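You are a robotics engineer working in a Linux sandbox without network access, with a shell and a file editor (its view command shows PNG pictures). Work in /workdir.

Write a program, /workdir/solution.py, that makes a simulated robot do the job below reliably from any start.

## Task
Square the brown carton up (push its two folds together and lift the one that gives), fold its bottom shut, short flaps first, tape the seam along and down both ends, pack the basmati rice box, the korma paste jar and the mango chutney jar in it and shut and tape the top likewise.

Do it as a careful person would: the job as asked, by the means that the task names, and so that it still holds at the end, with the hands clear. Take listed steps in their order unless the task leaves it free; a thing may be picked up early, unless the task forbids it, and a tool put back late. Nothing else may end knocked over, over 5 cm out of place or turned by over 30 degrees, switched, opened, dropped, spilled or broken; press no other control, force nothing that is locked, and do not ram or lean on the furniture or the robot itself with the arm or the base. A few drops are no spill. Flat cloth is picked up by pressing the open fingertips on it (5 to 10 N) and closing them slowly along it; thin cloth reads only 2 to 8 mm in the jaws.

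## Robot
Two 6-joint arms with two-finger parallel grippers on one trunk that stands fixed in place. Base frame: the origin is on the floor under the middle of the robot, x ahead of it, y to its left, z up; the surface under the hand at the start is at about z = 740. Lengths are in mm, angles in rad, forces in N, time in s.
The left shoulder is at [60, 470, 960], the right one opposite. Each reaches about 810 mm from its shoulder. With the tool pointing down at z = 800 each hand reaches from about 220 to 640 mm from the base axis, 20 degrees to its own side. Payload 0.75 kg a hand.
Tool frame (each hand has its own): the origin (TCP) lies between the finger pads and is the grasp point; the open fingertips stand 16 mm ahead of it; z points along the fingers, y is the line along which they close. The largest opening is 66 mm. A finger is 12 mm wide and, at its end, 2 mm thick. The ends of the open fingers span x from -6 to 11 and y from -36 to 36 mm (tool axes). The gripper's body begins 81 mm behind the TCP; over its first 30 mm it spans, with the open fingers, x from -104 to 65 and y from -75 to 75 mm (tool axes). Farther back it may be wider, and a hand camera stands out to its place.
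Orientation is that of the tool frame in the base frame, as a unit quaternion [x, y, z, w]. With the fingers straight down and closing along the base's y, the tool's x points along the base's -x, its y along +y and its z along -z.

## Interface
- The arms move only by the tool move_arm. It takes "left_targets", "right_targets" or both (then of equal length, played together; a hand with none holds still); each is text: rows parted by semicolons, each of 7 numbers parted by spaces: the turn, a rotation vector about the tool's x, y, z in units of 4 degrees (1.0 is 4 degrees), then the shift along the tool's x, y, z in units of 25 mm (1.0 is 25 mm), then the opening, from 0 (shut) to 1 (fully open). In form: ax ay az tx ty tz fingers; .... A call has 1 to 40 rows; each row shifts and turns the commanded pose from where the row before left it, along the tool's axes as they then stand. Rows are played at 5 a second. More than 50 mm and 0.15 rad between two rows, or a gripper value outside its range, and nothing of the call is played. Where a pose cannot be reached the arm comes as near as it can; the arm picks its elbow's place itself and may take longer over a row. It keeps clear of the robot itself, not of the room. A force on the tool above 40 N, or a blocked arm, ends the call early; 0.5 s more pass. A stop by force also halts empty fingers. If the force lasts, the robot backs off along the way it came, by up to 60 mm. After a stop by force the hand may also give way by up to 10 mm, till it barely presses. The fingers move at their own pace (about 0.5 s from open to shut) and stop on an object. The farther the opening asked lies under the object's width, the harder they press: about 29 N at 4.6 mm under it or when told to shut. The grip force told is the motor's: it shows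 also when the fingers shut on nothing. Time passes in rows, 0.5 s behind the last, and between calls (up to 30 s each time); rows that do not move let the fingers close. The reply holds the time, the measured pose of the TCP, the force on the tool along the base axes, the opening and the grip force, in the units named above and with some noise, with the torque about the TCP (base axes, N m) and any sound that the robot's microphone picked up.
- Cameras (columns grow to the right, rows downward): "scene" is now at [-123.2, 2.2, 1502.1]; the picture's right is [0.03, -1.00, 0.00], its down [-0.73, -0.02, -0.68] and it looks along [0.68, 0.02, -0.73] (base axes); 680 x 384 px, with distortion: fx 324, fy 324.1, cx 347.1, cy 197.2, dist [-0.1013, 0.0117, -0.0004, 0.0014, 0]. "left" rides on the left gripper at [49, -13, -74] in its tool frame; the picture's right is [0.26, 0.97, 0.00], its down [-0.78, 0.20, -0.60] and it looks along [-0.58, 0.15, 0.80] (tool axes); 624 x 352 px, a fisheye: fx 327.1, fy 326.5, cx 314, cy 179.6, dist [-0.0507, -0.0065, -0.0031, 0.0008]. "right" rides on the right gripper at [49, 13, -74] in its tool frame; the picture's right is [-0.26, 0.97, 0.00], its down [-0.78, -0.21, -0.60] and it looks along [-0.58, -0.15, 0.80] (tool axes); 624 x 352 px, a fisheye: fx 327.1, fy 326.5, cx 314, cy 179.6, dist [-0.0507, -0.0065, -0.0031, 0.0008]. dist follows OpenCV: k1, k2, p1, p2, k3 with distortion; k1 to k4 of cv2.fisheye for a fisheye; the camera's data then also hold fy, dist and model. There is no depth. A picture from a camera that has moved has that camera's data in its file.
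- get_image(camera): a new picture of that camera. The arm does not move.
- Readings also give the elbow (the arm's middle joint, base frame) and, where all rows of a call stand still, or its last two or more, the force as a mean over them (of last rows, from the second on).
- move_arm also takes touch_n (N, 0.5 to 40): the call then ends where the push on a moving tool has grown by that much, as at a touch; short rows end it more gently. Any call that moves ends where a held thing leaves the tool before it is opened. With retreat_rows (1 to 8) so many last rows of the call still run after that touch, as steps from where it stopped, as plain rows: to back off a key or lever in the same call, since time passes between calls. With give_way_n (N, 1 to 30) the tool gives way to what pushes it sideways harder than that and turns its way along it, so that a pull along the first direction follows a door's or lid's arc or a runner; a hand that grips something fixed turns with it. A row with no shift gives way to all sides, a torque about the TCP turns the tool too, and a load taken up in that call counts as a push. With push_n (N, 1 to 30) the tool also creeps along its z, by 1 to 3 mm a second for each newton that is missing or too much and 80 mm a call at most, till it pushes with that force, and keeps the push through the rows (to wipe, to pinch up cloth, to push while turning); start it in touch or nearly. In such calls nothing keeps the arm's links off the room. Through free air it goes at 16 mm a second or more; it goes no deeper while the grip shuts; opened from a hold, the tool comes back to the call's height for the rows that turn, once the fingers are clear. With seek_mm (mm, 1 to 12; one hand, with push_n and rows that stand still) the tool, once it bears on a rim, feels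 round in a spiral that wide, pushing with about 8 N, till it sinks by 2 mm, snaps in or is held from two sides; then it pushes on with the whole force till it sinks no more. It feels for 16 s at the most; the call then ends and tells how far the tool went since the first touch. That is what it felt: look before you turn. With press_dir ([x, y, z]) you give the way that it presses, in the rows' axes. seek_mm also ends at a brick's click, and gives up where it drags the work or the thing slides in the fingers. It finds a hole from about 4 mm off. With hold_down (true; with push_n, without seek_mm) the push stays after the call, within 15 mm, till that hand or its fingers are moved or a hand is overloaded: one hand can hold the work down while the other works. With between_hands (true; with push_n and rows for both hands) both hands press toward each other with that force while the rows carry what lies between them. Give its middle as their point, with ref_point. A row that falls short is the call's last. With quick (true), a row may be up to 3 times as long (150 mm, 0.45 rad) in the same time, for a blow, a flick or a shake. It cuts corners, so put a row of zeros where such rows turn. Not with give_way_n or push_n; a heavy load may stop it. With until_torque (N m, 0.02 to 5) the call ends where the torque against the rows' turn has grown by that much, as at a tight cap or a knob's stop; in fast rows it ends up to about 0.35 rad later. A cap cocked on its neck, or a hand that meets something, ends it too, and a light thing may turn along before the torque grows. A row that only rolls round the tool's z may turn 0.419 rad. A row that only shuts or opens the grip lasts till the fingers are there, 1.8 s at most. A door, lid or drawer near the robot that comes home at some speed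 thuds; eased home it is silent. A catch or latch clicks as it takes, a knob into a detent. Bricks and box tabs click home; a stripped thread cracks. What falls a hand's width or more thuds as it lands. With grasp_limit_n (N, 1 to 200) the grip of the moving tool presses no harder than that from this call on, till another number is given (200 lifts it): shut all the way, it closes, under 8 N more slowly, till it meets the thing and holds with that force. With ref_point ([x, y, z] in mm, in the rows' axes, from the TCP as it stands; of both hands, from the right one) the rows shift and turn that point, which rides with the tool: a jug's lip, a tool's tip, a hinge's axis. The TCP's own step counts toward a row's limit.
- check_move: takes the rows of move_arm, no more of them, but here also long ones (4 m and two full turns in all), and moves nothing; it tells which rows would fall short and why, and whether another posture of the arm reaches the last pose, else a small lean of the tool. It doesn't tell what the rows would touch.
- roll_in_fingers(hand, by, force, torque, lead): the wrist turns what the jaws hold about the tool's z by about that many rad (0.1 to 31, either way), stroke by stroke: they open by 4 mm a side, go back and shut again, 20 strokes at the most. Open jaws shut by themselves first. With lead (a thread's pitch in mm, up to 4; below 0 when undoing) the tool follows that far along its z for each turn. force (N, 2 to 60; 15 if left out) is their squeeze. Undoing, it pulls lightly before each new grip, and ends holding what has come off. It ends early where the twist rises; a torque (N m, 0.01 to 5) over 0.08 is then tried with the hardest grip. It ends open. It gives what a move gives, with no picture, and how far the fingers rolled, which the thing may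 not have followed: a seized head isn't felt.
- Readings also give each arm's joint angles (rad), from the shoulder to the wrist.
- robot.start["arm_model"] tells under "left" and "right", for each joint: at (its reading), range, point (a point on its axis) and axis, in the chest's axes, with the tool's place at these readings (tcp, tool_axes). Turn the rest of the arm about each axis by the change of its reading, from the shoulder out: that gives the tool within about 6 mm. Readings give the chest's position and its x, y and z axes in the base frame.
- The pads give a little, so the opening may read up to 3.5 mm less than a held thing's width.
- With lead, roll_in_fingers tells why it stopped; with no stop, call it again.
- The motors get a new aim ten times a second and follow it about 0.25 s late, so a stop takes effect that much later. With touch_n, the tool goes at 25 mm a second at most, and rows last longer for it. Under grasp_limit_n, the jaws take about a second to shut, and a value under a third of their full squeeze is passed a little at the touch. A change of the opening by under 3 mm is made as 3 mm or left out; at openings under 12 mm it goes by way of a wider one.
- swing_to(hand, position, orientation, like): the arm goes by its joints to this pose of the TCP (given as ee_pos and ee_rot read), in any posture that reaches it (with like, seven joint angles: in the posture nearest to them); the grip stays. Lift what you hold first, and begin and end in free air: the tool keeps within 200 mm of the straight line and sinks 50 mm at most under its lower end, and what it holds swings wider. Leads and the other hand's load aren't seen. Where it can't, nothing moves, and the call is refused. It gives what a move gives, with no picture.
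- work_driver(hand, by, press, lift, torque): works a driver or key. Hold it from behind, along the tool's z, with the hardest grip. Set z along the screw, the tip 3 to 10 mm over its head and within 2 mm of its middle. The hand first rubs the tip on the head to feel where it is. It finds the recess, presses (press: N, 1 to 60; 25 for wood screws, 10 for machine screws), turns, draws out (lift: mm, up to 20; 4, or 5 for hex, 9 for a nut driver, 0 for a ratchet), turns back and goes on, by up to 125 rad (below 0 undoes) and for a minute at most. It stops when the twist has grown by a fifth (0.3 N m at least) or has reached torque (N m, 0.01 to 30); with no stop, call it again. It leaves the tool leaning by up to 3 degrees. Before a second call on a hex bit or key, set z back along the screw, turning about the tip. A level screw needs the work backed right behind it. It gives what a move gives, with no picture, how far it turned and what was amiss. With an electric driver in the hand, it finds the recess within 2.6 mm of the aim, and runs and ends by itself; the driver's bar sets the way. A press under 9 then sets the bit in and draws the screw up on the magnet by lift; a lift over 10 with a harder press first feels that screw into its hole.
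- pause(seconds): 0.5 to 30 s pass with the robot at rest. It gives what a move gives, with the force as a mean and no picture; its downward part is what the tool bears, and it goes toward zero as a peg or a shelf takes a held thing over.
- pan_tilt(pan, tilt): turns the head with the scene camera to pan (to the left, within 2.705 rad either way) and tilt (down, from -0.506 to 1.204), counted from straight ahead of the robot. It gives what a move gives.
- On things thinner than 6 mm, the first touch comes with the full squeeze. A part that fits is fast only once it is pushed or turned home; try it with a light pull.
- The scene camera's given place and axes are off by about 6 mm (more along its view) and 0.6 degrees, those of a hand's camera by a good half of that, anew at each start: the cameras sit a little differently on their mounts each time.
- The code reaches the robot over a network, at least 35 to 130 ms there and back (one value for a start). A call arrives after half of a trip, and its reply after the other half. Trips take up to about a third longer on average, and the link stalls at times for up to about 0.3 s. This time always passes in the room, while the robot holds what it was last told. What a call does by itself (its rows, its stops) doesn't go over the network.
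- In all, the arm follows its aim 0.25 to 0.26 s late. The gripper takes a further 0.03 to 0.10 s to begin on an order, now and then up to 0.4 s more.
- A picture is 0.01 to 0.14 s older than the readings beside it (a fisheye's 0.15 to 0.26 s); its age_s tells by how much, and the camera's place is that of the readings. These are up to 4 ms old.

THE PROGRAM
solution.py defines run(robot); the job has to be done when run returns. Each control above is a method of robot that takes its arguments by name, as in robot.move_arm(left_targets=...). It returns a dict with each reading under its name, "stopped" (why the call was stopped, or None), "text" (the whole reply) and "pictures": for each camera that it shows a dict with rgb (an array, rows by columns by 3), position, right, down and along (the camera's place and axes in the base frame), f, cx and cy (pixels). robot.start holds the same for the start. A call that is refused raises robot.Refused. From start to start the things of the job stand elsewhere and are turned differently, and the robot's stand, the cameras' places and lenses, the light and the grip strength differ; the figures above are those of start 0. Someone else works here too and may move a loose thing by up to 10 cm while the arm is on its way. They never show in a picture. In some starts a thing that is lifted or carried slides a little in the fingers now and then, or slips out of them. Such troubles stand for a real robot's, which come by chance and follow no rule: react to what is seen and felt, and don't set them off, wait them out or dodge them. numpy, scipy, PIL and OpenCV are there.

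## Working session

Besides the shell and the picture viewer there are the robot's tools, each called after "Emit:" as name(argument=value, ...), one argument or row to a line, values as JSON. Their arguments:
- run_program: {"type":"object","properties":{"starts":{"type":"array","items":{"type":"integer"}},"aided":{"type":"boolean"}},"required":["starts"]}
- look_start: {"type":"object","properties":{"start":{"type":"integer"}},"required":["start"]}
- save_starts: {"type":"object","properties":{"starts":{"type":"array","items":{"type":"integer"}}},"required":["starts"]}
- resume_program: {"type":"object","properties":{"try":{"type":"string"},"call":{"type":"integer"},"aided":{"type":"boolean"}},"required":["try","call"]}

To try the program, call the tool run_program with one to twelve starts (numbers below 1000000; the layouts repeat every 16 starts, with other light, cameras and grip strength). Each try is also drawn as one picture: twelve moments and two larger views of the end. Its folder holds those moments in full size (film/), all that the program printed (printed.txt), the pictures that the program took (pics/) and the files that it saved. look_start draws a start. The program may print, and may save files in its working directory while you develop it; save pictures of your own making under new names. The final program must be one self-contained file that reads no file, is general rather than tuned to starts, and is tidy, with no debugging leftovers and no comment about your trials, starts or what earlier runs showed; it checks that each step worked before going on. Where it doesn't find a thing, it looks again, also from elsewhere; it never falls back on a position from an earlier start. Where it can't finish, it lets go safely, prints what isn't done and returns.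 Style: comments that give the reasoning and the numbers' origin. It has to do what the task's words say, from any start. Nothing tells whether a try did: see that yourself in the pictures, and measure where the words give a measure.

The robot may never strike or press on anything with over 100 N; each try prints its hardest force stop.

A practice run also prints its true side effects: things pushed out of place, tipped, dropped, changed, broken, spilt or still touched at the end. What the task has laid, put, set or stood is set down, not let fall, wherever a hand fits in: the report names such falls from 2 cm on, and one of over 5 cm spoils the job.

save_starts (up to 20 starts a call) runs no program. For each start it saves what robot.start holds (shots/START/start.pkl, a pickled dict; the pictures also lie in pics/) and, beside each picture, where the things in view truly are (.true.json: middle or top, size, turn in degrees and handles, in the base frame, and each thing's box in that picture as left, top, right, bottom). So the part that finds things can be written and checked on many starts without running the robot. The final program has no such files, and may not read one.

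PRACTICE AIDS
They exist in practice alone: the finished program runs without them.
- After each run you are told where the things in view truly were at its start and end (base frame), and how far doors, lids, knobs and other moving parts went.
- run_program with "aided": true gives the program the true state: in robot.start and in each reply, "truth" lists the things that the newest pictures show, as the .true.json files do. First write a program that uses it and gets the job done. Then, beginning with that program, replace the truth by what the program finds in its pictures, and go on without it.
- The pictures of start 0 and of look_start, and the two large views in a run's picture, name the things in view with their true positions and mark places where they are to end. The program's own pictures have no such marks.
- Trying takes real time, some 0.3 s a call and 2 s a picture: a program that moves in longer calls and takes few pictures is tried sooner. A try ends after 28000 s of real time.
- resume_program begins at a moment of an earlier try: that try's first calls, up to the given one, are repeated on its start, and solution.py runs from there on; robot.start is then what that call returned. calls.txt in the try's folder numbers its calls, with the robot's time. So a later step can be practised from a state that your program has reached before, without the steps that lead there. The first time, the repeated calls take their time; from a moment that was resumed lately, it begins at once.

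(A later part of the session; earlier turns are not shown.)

View /workdir/work/m.png

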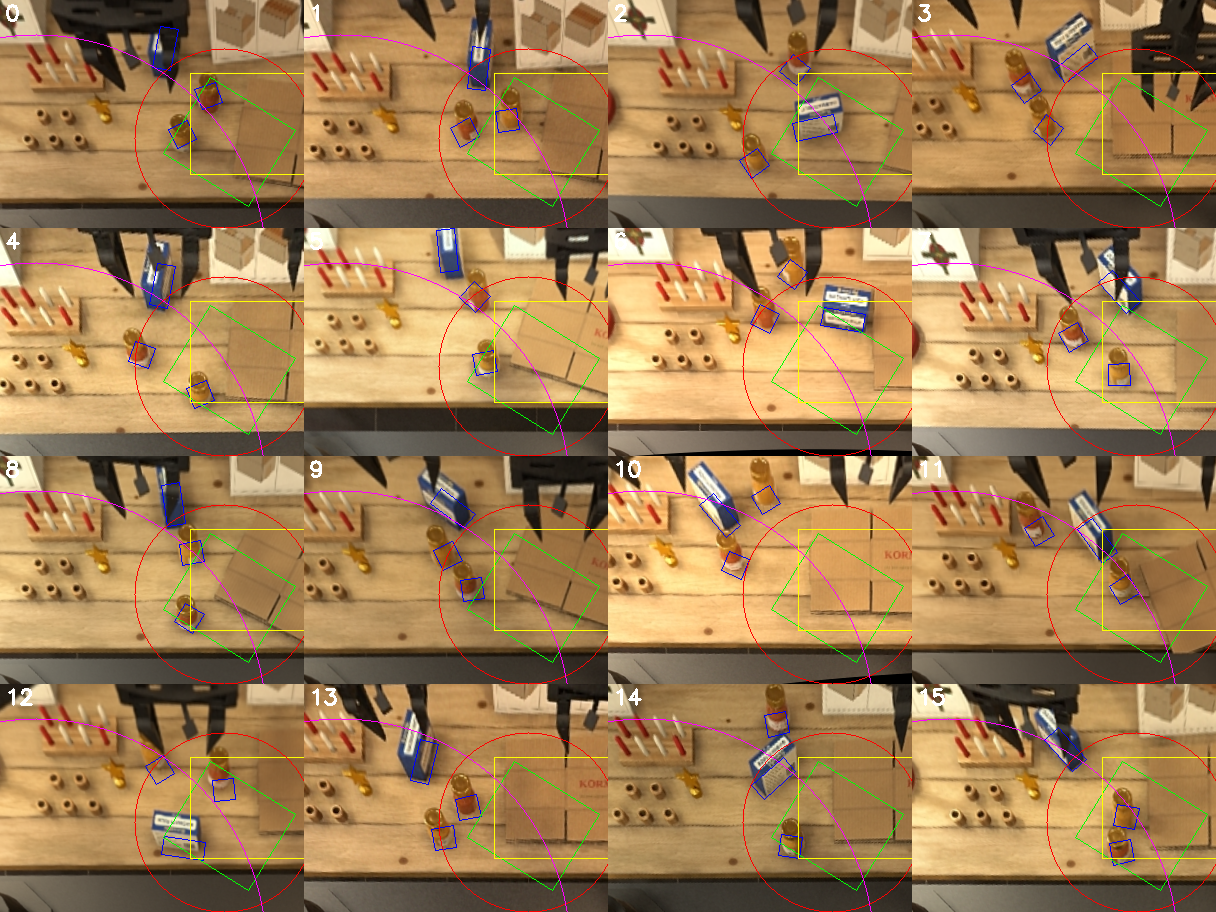

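```bash
cd /workdir && ls && wc -l src/* && cat bld && ./st 130
```

```text
__pycache__
bak
bld
dev
last
lg
mk
pics
rr
runs
shots
sl
solution.py
src
st
start0
tl
vis
work
   105 src/a_head.py
   286 src/b_arms.py
    41 src/c_model.py
    81 src/d1_camera.py
   109 src/d1_check.py
   222 src/d2_things.py
   141 src/d3_carton.py
   109 src/d4_eyes.py
   899 src/e_job.py
  1993 total
#!/usr/bin/env python3
# bld [stop=step] [patience=N] [last=N] [loud=step:level,...] [from=run@call] [x=extra.py] [final]
import sys,glob,os,py_compile
a=dict(x.split('=',1) if '=' in x else (x,1) for x in sys.argv[1:])
src=''.join(open(f).read() for f in sorted(glob.glob('/workdir/src/*.py')))
if 'final' not in a:
    res=None
    if 'from' in a:
        res=[(os.path.basename(sorted(glob.glob(f'/workdir/runs/{r}*'))[0]),int(c)) for r,c in (x.split('@') for x in a['from'].split(','))]
    loud={k:int(v) for k,v in (x.split(':') for x in a.get('loud','').split(',') if x)}
    src+=f"\nRESUME={res!r}; STOP={a.get('stop')!r}; PATIENCE={int(a.get('patience',3))}; LAST={int(a.get('last',99))}; LOUD={loud!r}\n"+open('/workdir/dev/over.py').read()
    if 'x' in a: src+=open(a['x']).read()
open('/workdir/solution.py','w').write(src); py_compile.compile('/workdir/solution.py',doraise=True)
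## 130_start40 1:calibrate 2:room 3:room 4:room 5:fetch 6:fetch 7:fetch 8:fetch 9:fetch 10:open_up 11:stand_up 12:short 13:long 14:tape 15:g 16:ok 17:tip_over 18:set_upright 19:splay 20:pack 21:pack 22:pack 23:top 24:tape 25:g 26:ok done 
## 130_start41 1:calibrate 2:room 3:room 4:fetch 5:room 6:fetch 7:fetch 8:open_up 9:stand_up 10:short 11:long 12:tape 13:g 14:ok 15:tip_over 16:set_upright 17:splay 18:pack 19:pack 20:pack 21:top 22:tape 23:g 24:ok done 
## 130_start42 1:calibrate 2:room 3:fetch 4:open_up 5:stand_up 6:short 7:long 8:tape 9:g 10:ok 11:tip_over 12:set_upright 13:splay 14:pack 15:pack 16:pack 17:top 18:tape 19:g 20:ok done 
## 130_start43 1:calibrate 2:room 3:room 4:room 5:room 6:room 7:room 8:room 9:room 10:room 
   [4] carton EYE-OFF [-7.8  9.2] -0.5
!! [71] row 6 (left hand): the held thing left the tool :: put:1299 < make_room:1363
!! END [205] GiveUp('too many tries at make room') :: count:1229 < count:2117
## 130_start44 1:calibrate 2:room 3:room 
      mango jar score 0.38 LOW
      mango jar score 0.44 LOW
!! [93] the mango jar is nowhere to be seen :: goods:1049 < next_step:1185
!! [108] the mango jar is nowhere to be seen :: goods:1049 < next_step:1185
!! [123] the mango jar is nowhere to be seen :: goods:1049 < next_step:1185
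!! END [138] GiveUp('patience') :: count:2116
## 130_start45 1:calibrate 2:room 3:fetch 4:open_up 5:stand_up 6:short 7:long 8:tape 9:g 10:ok 11:tip_over 12:set_upright 13:splay 14:pack 15:pack 16:pack 17:top 18:tape 19:g 20:tape 21:g 22:ok done 
## 130_start46 1:calibrate 2:room 3:room 4:room 5:fetch 6:open_up 7:stand_up 8:short 9:long 10:tape 11:g 12:ok 13:tip_over 14:set_upright 15:splay 16:pack 17:pack 18:pack 19:top 20:tape 21:g 22:g 23:ok done 
   [4] carton EYE-OFF [-7.3 14.5] -0.3
    >>[442] heard: thud
!! [442] row 36 (right hand): the held thing left the tool :: play:290 < swing:333 < put_gun_back:1731 < tape:1892
## 130_start47 1:calibrate 2:room 3:room 4:room 5:fetch 6:open_up 7:stand_up 8:short 9:long 10:tape 11:g 12:ok 13:tip_over 14:set_upright 15:splay 16:pack 17:pack 18:pack 19:top 20:tape 21:g 22:tape 23:g 24:tape 25:g 26:tape 27:g 28:tape 29:g 30:tape 31:g 32:ok done 
!! [578] the roller sinks between the flaps :: tape_along_top:1832 < tape:1881
## 130_start50 1:calibrate 2:room 3:room 4:room 5:fetch 6:fetch 7:open_up 8:stand_up 9:short 10:long 11:tape 12:g 13:tape 14:g 15:tape 16:g 17:ok 18:tip_over 19:set_upright 20:splay 21:pack 22:pack 23:pack 24:top 25:top 26:top 27:top 28:top 
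   [4] carton EYE-OFF [-2.8 12.9] 0.6
!! [305] the tape does not stick to the right end :: tape_up_right_end:1817 < tape:1880
   [529] carton_by_hands EYE-OFF [-84.1   5.5] -1.3
!! [548] the right hand cannot reach [521.  84. 898.] :: within_reach:195 < fingers_at:209 < on_flap:1114 < on_short_flap:1120 < short:1685 < fold_top
!! [555] the right hand cannot reach [522.  84. 898.] :: within_reach:195 < fingers_at:209 < on_flap:1114 < on_short_flap:1120 < short:1685 < fold_top
!! END [562] GiveUp('patience') :: count:2116
## 130_start53 1:calibrate 2:room 3:room 4:room 5:fetch 6:fetch 7:fetch 8:open_up 9:stand_up 10:short 11:long 12:tape 13:g 14:ok 15:tip_over 16:set_upright 17:splay 18:pack 19:pack 20:pack 21:top 22:top 23:tape 24:tape 25:tape 
   [115] carton EYE-OFF [  55.4 -181.8] 74.1
   [162] carton_by_hands EYE-OFF [12.5  1.5] 1.8
!! [403] row 30 (left hand):  40 N :: fold_top:1697
!! [435] an arm fell short of its way :: come:379 < take_by_the_ends:1918 < slide_home:1937 < tape:1874
!! [445] an arm fell short of its way :: come:379 < take_by_the_ends:1918 < slide_home:1937 < tape:1874
!! END [455] GiveUp('patience') :: count:2116
## 130_start54 1:calibrate 2:room 3:room 4:fetch 5:open_up 6:stand_up 7:short 8:long 9:tape 10:g 11:tape 12:g 13:ok 14:tip_over 15:set_upright 16:splay 17:pack 18:pack 19:pack 20:top 21:top 22:tape 23:g 24:ok done 
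!! [220] row 3 (right hand):  45 N :: tape_down_left_end:1851 < tape:1890
      carton score 11.05 LOW
      carton score 233.75 LOW
!! [451] the carton is nowhere to be seen :: carton:1037 < look:1155
!! [474] row 30 (left hand):  49 N :: fold_top:1697
## 130_start55 1:calibrate 2:room 3:room 4:room 5:fetch 6:fetch 7:open_up 8:stand_up 9:short 10:long 11:tape 12:g 13:ok 14:tip_over 15:set_upright 16:splay 17:pack 18:pack 19:pack 20:top 21:tape 22:g 23:g 24:g 
!! [453] an arm fell short of its way :: roll:1768 < roll_on_end:1796 < tape_down_left_end:1847 < tape:1890
      tape gun score 0.18 LOW
      tape gun score 0.37 LOW
!! [471] the tape gun is nowhere to be seen :: gun:1062 < tidy_gun:1742
!! [486] the tape gun is nowhere to be seen :: gun:1062 < tidy_gun:1742
!! END [501] GiveUp('patience') :: count:2116
```

```bash
cd /workdir && sed -n 1,420p src/e_job.py
```

```text
# ------------------------------------------------------------------------------------------------
# The job
# ------------------------------------------------------------------------------------------------

# Where the carton is worked on. Only near this place and turn do both hands reach all its flaps
# and the tape gun both its end walls.
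WORK = Frame((342, -52), 58)
LYING_AT = Frame((415, -85), 0)
STANDING_AT = Frame((352, -50), 0)
# What the carton and the left fingers sweep: while it lies, and while it is turned over.
SWEPT = ([LYING_AT.at(u, w, 0) for u in (-300, 135) for w in (-127, 127)] + [LYING_AT.at(240, 0, 0)]
         + [WORK.at(u, w, 0) for u in (-120, 120) for w in (-90, 170)])

MOST_TRIES = 8


def both(make):
    return {hand: make(hand, SIDE[hand]) for hand in HANDS}


def on_flap(hand, frame, outward, half, hinge, angle, radius, lean, camera, gap=6, aside=0):
    """Fingertips gap mm outside a flap that stands at an angle, radius mm from its hinge."""
    tip = (frame.c + outward * (half - radius * sin(angle) + gap * cos(angle))
           + Z * (hinge + radius * cos(angle) + gap * sin(angle)) + aside)
    return fingers_at(hand, tip, outward, lean, camera)


def on_short_flap(hand, frame, stance, angle, radius, lean, push=0, camera=-135, **more):
    """Only turned by 45 degrees does the gripper fit between the long flaps."""
    outward = SIDE[hand] * frame.u
    pose = on_flap(hand, frame, outward, HALF_LONG, HINGE[stance] - SHORT_DROP, angle, radius, lean, camera, **more)
    return pose.shifted(overreach(hand, pose.p, -push * outward))


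def on_long_flap(hand, frame, stance, angle, radius=60, gap=6, up=0):
    s = SIDE[hand]
    tip = frame.at(s * 18, s * (HALF_SHORT - radius * sin(angle) + gap * cos(angle)),
                   HINGE[stance] + radius * cos(angle) + gap * sin(angle) + up)
    return fingers_at(hand, tip, s * unit(WORK.u + 0.8 * WORK.w), 30, 180)


def pinching(frame, point, pitch, swung=0):
    """Jaws that close on a flap whose hinge runs along u, the fingers pitched down from w."""
    fingers = frame.w * cos(pitch) - Z * sin(pitch)
    return Pose(point, tool_axes(fingers, np.cross(frame.u, fingers)) @ turn(Y, swung))


class Job:
    """Chooses each step from what the eyes see, so a step that has failed comes up again by itself."""

    def __init__(self, robot):
        self.arms = Arms(robot)
        self.eyes = Eyes(self.arms)
        self.carton = self.expected = Carton(LYING, Frame((420, -150), 0), 2, (0,) * 8)
        self.goods, self.parked, self.packed, self.taped = {}, {}, [], []
        self.lying_at = LYING_AT
        self.good_rest = self.gun_rest = None      # where the thing in a hand goes back to
        self.gun_home, self.gun_moved = None, False
        self.roller = ROLLER
        self.tries = Counter()

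    def expect(self, **changes):
        self.expected = self.expected._replace(**changes)

    def look(self, lost=False):
        self.carton = self.expected = self.eyes.carton(self.expected, self.carton, lost)
        return self.carton.frame

    def look_past_hands(self, **changes):
        self.carton = self.expected = self.eyes.carton_by_hands(self.carton._replace(**changes))
        return self.carton.frame

    def calibrate(self):
        self.eyes.calibrate(self.carton)

    def confirm(self):
        """Just before the hands touch: nobody has moved the carton since their ways were planned."""
        if not self.eyes.carton_by_hands(self.carton, 110).frame.near(self.carton.frame, 14, 6):
            raise Setback("the carton has been moved")

    def to_do(self):
        jobs = [("tape the bottom", BOTTOM_UP in self.taped), *((f"pack the {name}", name in self.packed) for name in GOODS),
                ("tape the top", UPRIGHT in self.taped), ("put the tape gun back", not self.gun_moved)]
        return [job for job, done in jobs if not done]

    def next_step(self):
        carton = self.carton
        bottom, top = carton.flaps[:4], carton.flaps[4:]
        if not self.arms.offsets["left"].any() and self.tries["calibrate"] < 2:
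            return self.calibrate
        if self.gun_moved:
            return self.tidy_gun
        if carton.stance == LYING:
            if carton.shear > 17:
                return self.stand_up
            self.goods = self.eyes.goods(GOODS, self.goods)
            if any(map(self.in_the_way, GOODS)):
                return self.make_room
            # The right hand needs 395 mm between the front wall's middle and the tape gun.
            self.lying_at = Frame((LYING_AT.c[0], max(LYING_AT.c[1], self.eyes.gun().c[1] + 395)), 0)
            return self.open_up if carton.frame.near(self.lying_at, 22, 7) else self.fetch
        if BOTTOM_UP not in self.taped:
            jammed = max(bottom[2:]) < 25 and self.tries["fold_long_bottom"] >= self.tries["fold_short_bottom"]
            if min(bottom[:2]) < 55 or jammed:
                return self.fold_short_bottom
            return self.fold_long_bottom if min(bottom[2:]) < 25 else self.taping_step()
        if carton.stance != UPRIGHT:
            return self.tip_over if carton.stance == BOTTOM_UP else self.set_upright
        if not self.packed and max(top) > -14 and self.tries["splay"] < 2:
            return self.splay
        self.goods = self.eyes.goods([name for name in GOODS if name not in self.packed], self.goods)
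        if self.goods:
            return self.make_room if any(map(self.in_the_way, self.goods)) else self.pack
        return self.fold_top if min(top[2:]) < 22 else self.taping_step()

    def work(self):
        self.arms.call("pan_tilt", pan=-0.04, tilt=0.88)
        for hand in HANDS:
            self.arms.put_at(hand, HOME[hand])
        self.go_on(lost=True)

    def go_on(self, lost):
        while self.to_do():
            name = "look"
            try:
                self.look(lost)
                step = self.next_step()
                name, lost = step.__name__, False
                self.count(name)
                step()
            except Setback as setback:
                print(f"{name}: {setback}")
                self.count("setback")
                self.stand_back()
                lost = True

    def count(self, name):
        self.tries[name] += 1
        if self.tries[name] > MOST_TRIES * (2 if name == "setback" else 1):
            raise GiveUp(f"too many tries at {name.replace('_', ' ')}")

    def stand_back(self):
        """Puts back what the hands carry, lets go of the carton and takes the arms home."""
        arms = self.arms
        with suppress(Setback):
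            if self.gun_rest and arms.holds("right"):
                # Drawn straight up, the gun pulls any tape that it has laid across its blade.
                arms.glide({"right": arms.raised("right", TABLE + 400)}, step=12)
                self.put_gun_back()
        with suppress(Setback):
            if self.good_rest and arms.holds("left"):
                self.put(*self.good_rest, TABLE + 280)
        self.good_rest = self.gun_rest = None
        for hand in HANDS:
            with suppress(Setback):
                if arms.holds(hand):
                    arms.let_go({hand: min(1, (arms.width(hand) + 18) / OPENING)})
            with suppress(Setback):
                arms.glide({hand: arms.raised(hand, TABLE + 300)}, step=14)
        for hand in HANDS:
            with suppress(Setback):
                arms.put_at(hand, HOME[hand])

    # --- goods ---------------------------------------------------------------------------------

    @staticmethod
    def grip_on(name, good):
        p = vec(good.p[0], good.p[1], TABLE + 57)
        if name == RICE:
            pose = either_way("left", Pose(p, tool_axes(-Z, heading(good.yaw + 90))), 0)
        else:
            pose = Pose(p, tool_axes(-Z, np.cross(Z, p - SHOULDER["left"])))
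        return pose

    def pick(self, name):
        """Takes a good from above; gives how the hand leans on it and how high above its foot the hand holds it."""
        arms, good = self.arms, self.goods[name]
        plain = self.grip_on(name, good)
        # Leaned about its fingertips, the hand keeps both of them as far from the top's edges as before.
        grip = within_reach("left", plain, pivot=TIP * Z)
        arms.swing({"left": within_reach("left", grip.shifted(190 * Z)).gripping(1)})
        for _ in range(3):
            hover = grip.shifted(Z * (48 + abs(grip.axes[2, 1]) * OPENING / 2))
            arms.glide({"left": hover}, step=20, rest=1)
            arms.settle({"left": hover.p})
            # The hand's camera errs as the hand's readings do, so what it sees is right for the hand.
            guess, good = good, self.eyes.good_under_hand(name, good)
            plain = plain.turned(Z, good.yaw - guess.yaw if name == RICE else 0).shifted(level(good.p - guess.p))
            grip = within_reach("left", plain.shifted(np.clip(good.p[2], -8, 8) * Z), pivot=TIP * Z)
            if norm(level(good.p - guess.p)) < 20:
                break
        miss = grip.p - arms.measured("left").p
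        arms.glide({"left": Pose(arms.aim["left"].p + level(miss), grip.axes)}, step=8)
        for share in (0.7, 0.3):
            arms.shift({"left": share * miss[2] * Z}, step=8, rest=1)
            # In free air the hand hangs below its aim.
            if arms.measured("left").p[2] > arms.aim["left"].p[2] + 6:
                raise Setback(f"a finger stands on the {name}")
        arms.settle({"left": grip.p}, weights=(1, 1, 1))
        arms.grip({"left": 0})
        if not 36 < arms.width("left") < 58:
            raise Setback(f"the {name} is not in the jaws")
        held = arms.measured("left").p
        self.good_rest = Pose(level(held) + TABLE * Z, grip.axes), held[2] - TABLE
        return plain.axes.T @ grip.axes, held[2] - TABLE

    def put(self, foot, height, over, aside=np.zeros(3)):
        """Carries the good at the height over, lowers it so far aside of its place, slides it there and sets it down."""
        arms = self.arms
        arms.glide({"left": arms.raised("left", over)}, step=15)
        arms.swing({"left": within_reach("left", foot.shifted(aside + Z * (over - foot.p[2])))}, step=25, spin=6)

        def above(step):
            return within_reach("left", foot.shifted(step + height * Z), limit=FULL_STRETCH - 8)

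        hover = above(aside + 75 * Z)
        arms.glide({"left": hover}, step=12, rest=1)
        arms.settle({"left": hover.p})
        low = arms.aim["left"].p - hover.p + 30 * Z
        arms.glide({"left": [above(low + aside), above(low)]}, step=8, rest=1)
        arms.set_down({"left": foot.p[2] + height})
        self.good_rest = None
        arms.let_go({"left": (arms.width("left") + 11) / OPENING})
        arms.glide({"left": arms.raised("left", over)}, step=12)

    def off_the_work(self, points):
        """How far each point lies outside what the work sweeps, the flat carton's present place included."""
        corners = SWEPT + [self.carton.frame.at(u, w, 0) for u, w in ((135, -127), (235, 0), (135, 127))
                           if self.carton.stance == LYING]
        hull = cv2.convexHull(np.float32(corners)[:, :2].copy())
        return np.array([-cv2.pointPolygonTest(hull, (p[0], p[1]), True) for p in points])

    def too_far(self, name):
        """Only with the hand leaned can the arm reach it, and so it couldn't be put into the carton."""
        return stretch("left", self.grip_on(name, self.goods[name])) > STRETCH

    def in_the_way(self, name):
        good = self.goods[name]
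        if name in self.parked and norm(good.p - self.parked[name].p) < 25:
            return False
        return self.too_far(name) or (self.carton.stance == LYING and
                                      self.off_the_work(discs(name, good.p, good.yaw)).min() < JAR_RADIUS + 22)

    def parking(self, name, room):
        """The roomiest spot near the work, and outside it, where the hand can take the thing from straight above."""
        x, y = np.mgrid[260:620:8, 100:520:8]
        spots = np.stack([x.ravel(), y.ravel(), 0 * x.ravel()], 1).astype(float)
        reach = np.linalg.norm(spots - level(SHOULDER["left"]), axis=1)
        spots = spots[(reach > 235) & (reach < 550)]
        best = None
        for yaw in (90, 135, 0) if name == RICE else (0,):
            outside = np.min([self.off_the_work(disc) for disc in discs(name, spots, yaw)], 0) - JAR_RADIUS
            free = np.min([room(disc) for disc in discs(name, spots, yaw)], 0) - JAR_RADIUS
            cost = outside + 10 * np.maximum(0, 30 - free) + 40 * np.maximum(0, 36 - outside) + 1e5 * (free < 10)
            if best is None or cost.min() < best[0]:
                best = cost.min(), Good(spots[cost.argmin()], yaw)
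        if best[0] >= 1e4:
            raise Setback(f"there is no room to put the {name} aside")
        return best[1]

    def make_room(self):
        name = min(filter(self.in_the_way, self.goods), key=lambda n: norm(self.goods[n].p - SHOULDER["left"]))
        spot = self.parking(name, self.eyes.room(name, self.goods[name]))
        lean, height = self.pick(name)
        # A leaned grip must keep its lean; turn it so that the wrist stays bent, off its singular straight.
        plain = self.grip_on(name, spot)
        options = [Pose(plain.p, turn(Z, spin) @ plain.axes @ lean)
                   for spin in ((0, 180) if name == RICE else (0, 60, -60, 120, -120))]

        def awkward(pose):
            q = joints_for("left", pose)
            if q is None or (pose.p - 104 * pose.axes[:, 0])[0] < 200:
                return 1e3
            return abs(q[5]) / 10 + max(0, abs(q[5]) - 160) * 10 + max(0, 25 - q[4]) * 2

        self.put(Pose(spot.p + TABLE * Z, min(options, key=awkward).axes), height, TABLE + 175)
        self.goods[name] = self.parked[name] = spot
        self.arms.put_at("left", HOME["left"])

    # Each good's place (u, w), and where it is lowered, well clear of the others. The third of the
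    # carton at the right end stays empty, for the right flap is creased through it.
    PLACES = {RICE: ((66, 0), (56, 0)), KORMA: ((18, -35), (-18, -20)), MANGO: ((18, 35), (-40, 24))}

    def pack(self):
        name, frame = next(iter(self.goods)), self.carton.frame
        if (abs(frame.local(self.goods[name].p)[:2]) > (HALF_LONG, HALF_SHORT)).any():
            _, height = self.pick(name)
            (u, w), entry = self.PLACES[name]
            # The gripper's long side points to the carton's middle.
            grip = Pose(frame.at(u, w, TABLE + 2 * CARD + height), tool_axes(-Z, frame.u * np.sign(w or 1)))
            foot = (either_way("left", grip, 0) if name == RICE else grip).shifted(-height * Z)
            self.put(foot, height, TABLE + 275, frame.at(*entry, 0) - level(foot.p))
            self.arms.put_at("left", HOME["left"])
        self.packed.append(name)

    # --- squaring up ---------------------------------------------------------------------------

    @staticmethod
    def at_folds(frame, shear=0, push=0, gap=0, up=0, jaws=13):
        """Fingertips at the lying carton's folds, pushing them together with so many N.

        Each hand stands on the table with one corner of its fingertips, and is leaned so that the
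        opposite corner is as high as the crease: 3.5 mm at the left fold, 8.7 mm at the right one.
        The right jaws are turned by 45 degrees, for a tip's edge would wedge itself into the crease.
        The left hand leans farther as the left wall rises toward it.
        """
        corner = (jaws / 2 + 8) * cos(45) * (frame.u * cos(25) + Z * sin(25))
        fold = {"left": frame.at(112 + gap, 0, TABLE + 1 + up),
                "right": frame.at(-110 - 152 * cos(shear) - gap, 0, TABLE + 152 * sin(shear) + up)
                + 2 * corner[2] * Z - corner}
        line = unit(fold["left"] - fold["right"])
        hold = {"left": (frame.u, np.interp(shear, (55, 85), (37, 47)), 90), "right": (-frame.u, 25, -45, jaws / OPENING)}
        share = {"left": -0.65, "right": 1}
        return lambda hand: fingers_at(
            hand, fold[hand] + overreach(hand, fold[hand], share[hand] * push * line), *hold[hand])

    def land_at_folds(self, frame, hands, **hold):
        """Feels for the table beside the folds; gives what to add to each hand's poses to be level with it."""
        arms = self.arms
        hover, beside = (self.at_folds(frame, gap=15, up=up, **hold) for up in (30, 0))
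        arms.come({h: hover(h) for h in hands}, TABLE + 160)
        arms.settle({h: hover(h).p for h in hands})
        self.confirm()
        arms.set_down({h: beside(h).p[2] + 2 for h in hands})
        return {h: Z * (arms.measured(h).p[2] - beside(h).p[2]) for h in hands}

    def through(self, offsets, *ways, **options):
        self.arms.glide({h: [way(h).shifted(offset) for way in ways] for h, offset in offsets.items()}, **options)

    def drag(self, frame, place, spots):
        """Slides the flat carton by fingertips pressed on it, at so many mm along it for each hand."""
        arms = self.arms

        def on_top(frame, up):
            tips = {h: frame.at(u, 0, TABLE + 11 + up) for h, u in spots.items()}
            return {h: fingers_at(h, tip, unit(level(SHOULDER[h] - tip)), 8, -90 * SIDE[h], grip=0.5)
                    for h, tip in tips.items()}

        hover = on_top(frame, 25)
        arms.come(hover, TABLE + 160)
        arms.settle({h: pose.p for h, pose in hover.items()})
        self.confirm()
        self.expect(frame=place)
        arms.set_down({h: pose.p[2] for h, pose in on_top(frame, 0).items()})
        sunk = {h: Z * (arms.aim[h].p[2] - pose.p[2]) for h, pose in on_top(frame, 0).items()}
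        # The arms trail their aim by some 12 mm under this drag.
        beyond = Frame(place.c + (place.c - frame.c) * 12 / max(12, norm(place.c - frame.c)), place.psi)
        stages = [Frame(frame.c + (beyond.c - frame.c) * t, frame.psi + (beyond.psi - frame.psi) * t)
                  for t in np.linspace(0, 1, 5)] + [place]
        arms.glide({h: [on_top(stage, 0)[h].shifted(sunk[h]) for stage in stages] for h in spots},
                   step=5, spin=2, rest=1, push_n=3)
        arms.leave(list(spots), TABLE + 160)

    def fetch(self):
        """Brings the flat carton to where both hands work well; with one hand while the left cannot reach it."""
        frame = self.carton.frame
        if norm(level(frame.at(70, 0, 0) - SHOULDER["left"])) < 640:
            self.drag(frame, self.lying_at, {"left": 75, "right": -135})
        else:
            self.drag(frame, Frame(self.lying_at.c, frame.psi), {"right": -75})

    def span(self):
        left, right = (pose.p + TIP * pose.axes[:, 2] for pose in map(self.arms.measured, HANDS))
        return norm(left - right)

    def close_in(self, frame, hold):
        """The left tip stays on the table, and the right one slides the carton up to it.

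        A fingertip pushed along the table can dig in, so its aim never leads by more than 10 N, and rises if it sticks.
        """
        arms = self.arms
        offsets = self.land_at_folds(frame, HANDS, **hold)
        offsets["right"] += 4 * Z
        for _ in range(8):
            before = self.span()
            aim = arms.aim["right"]
            ahead = 22 + frame.u @ (arms.measured("right").p - aim.p)
            height = self.at_folds(frame, **hold)("right").p[2] + offsets["right"][2]
            arms.shift({"right": ahead * frame.u + (height - aim.p[2]) * Z}, step=7, rest=1)
            if before - self.span() < 4:
                if self.span() < 380 + hold["jaws"] / 2:
                    break
                offsets["right"] += 2 * Z
        for hand in HANDS:
            offsets[hand] += frame.u * (frame.u @ (arms.measured(hand).p - self.at_folds(frame, **hold)(hand).p))
        return offsets

    def open_up(self):
        """Flat, the walls are a toggle only 3 mm off its dead point, which gives only to a push right at the creases.

        Each further try opens the right jaws differently, which moves their corner up or down the crease.
        """
        jaws, push = ((13, 19), (17.5, 23), (8.5, 23), (13, 26))[(self.tries["open_up"] - 1) % 4]
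        frame, hold = self.carton.frame, dict(jaws=jaws)
        offsets = self.close_in(frame, hold)

        def stage(shear, push=0, **more):
            return self.at_folds(frame, shear, push, **hold, **more)

        self.through(offsets, stage(0, 14), step=7, rest=1)
        flat = self.span()
        self.through(offsets, stage(8, push), stage(12, push), step=6, rest=3)
        self.through(offsets, stage(20, 0.85 * push), stage(36, 14), step=6, rest=2)
        self.look_past_hands(frame=Frame(frame.at(offsets["left"] @ frame.u, 0, 0), frame.psi), shear=22)
        # Opened by 30 degrees, the folds are 12 mm nearer to each other.
        if self.carton.shear > 14 and 8 < flat - self.span() < 45:
            self.through(offsets, stage(48, 9), stage(62, 7), stage(76, 6), stage(90, 5), step=8, spin=3, rest=2)
            self.through(offsets, stage(75, 3), stage(58, 1), stage(42), step=12, spin=4)
            self.through(offsets, stage(40, gap=45, up=15), step=12, rest=1)
        else:
            self.through(offsets, stage(15, 8), stage(0, 5), stage(0, gap=10, up=15), step=7)
        self.carton = self.carton._replace(shear=2)
        self.expect(shear=28)
        self.arms.leave(HANDS, TABLE + 200)

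    def stand_up(self):
        """Takes the carton by the raised bottom flap and stands it on its top flaps.

        Jaws that shut at a slant would press it flat again, so they tilt it about its far edge as they shut.
```

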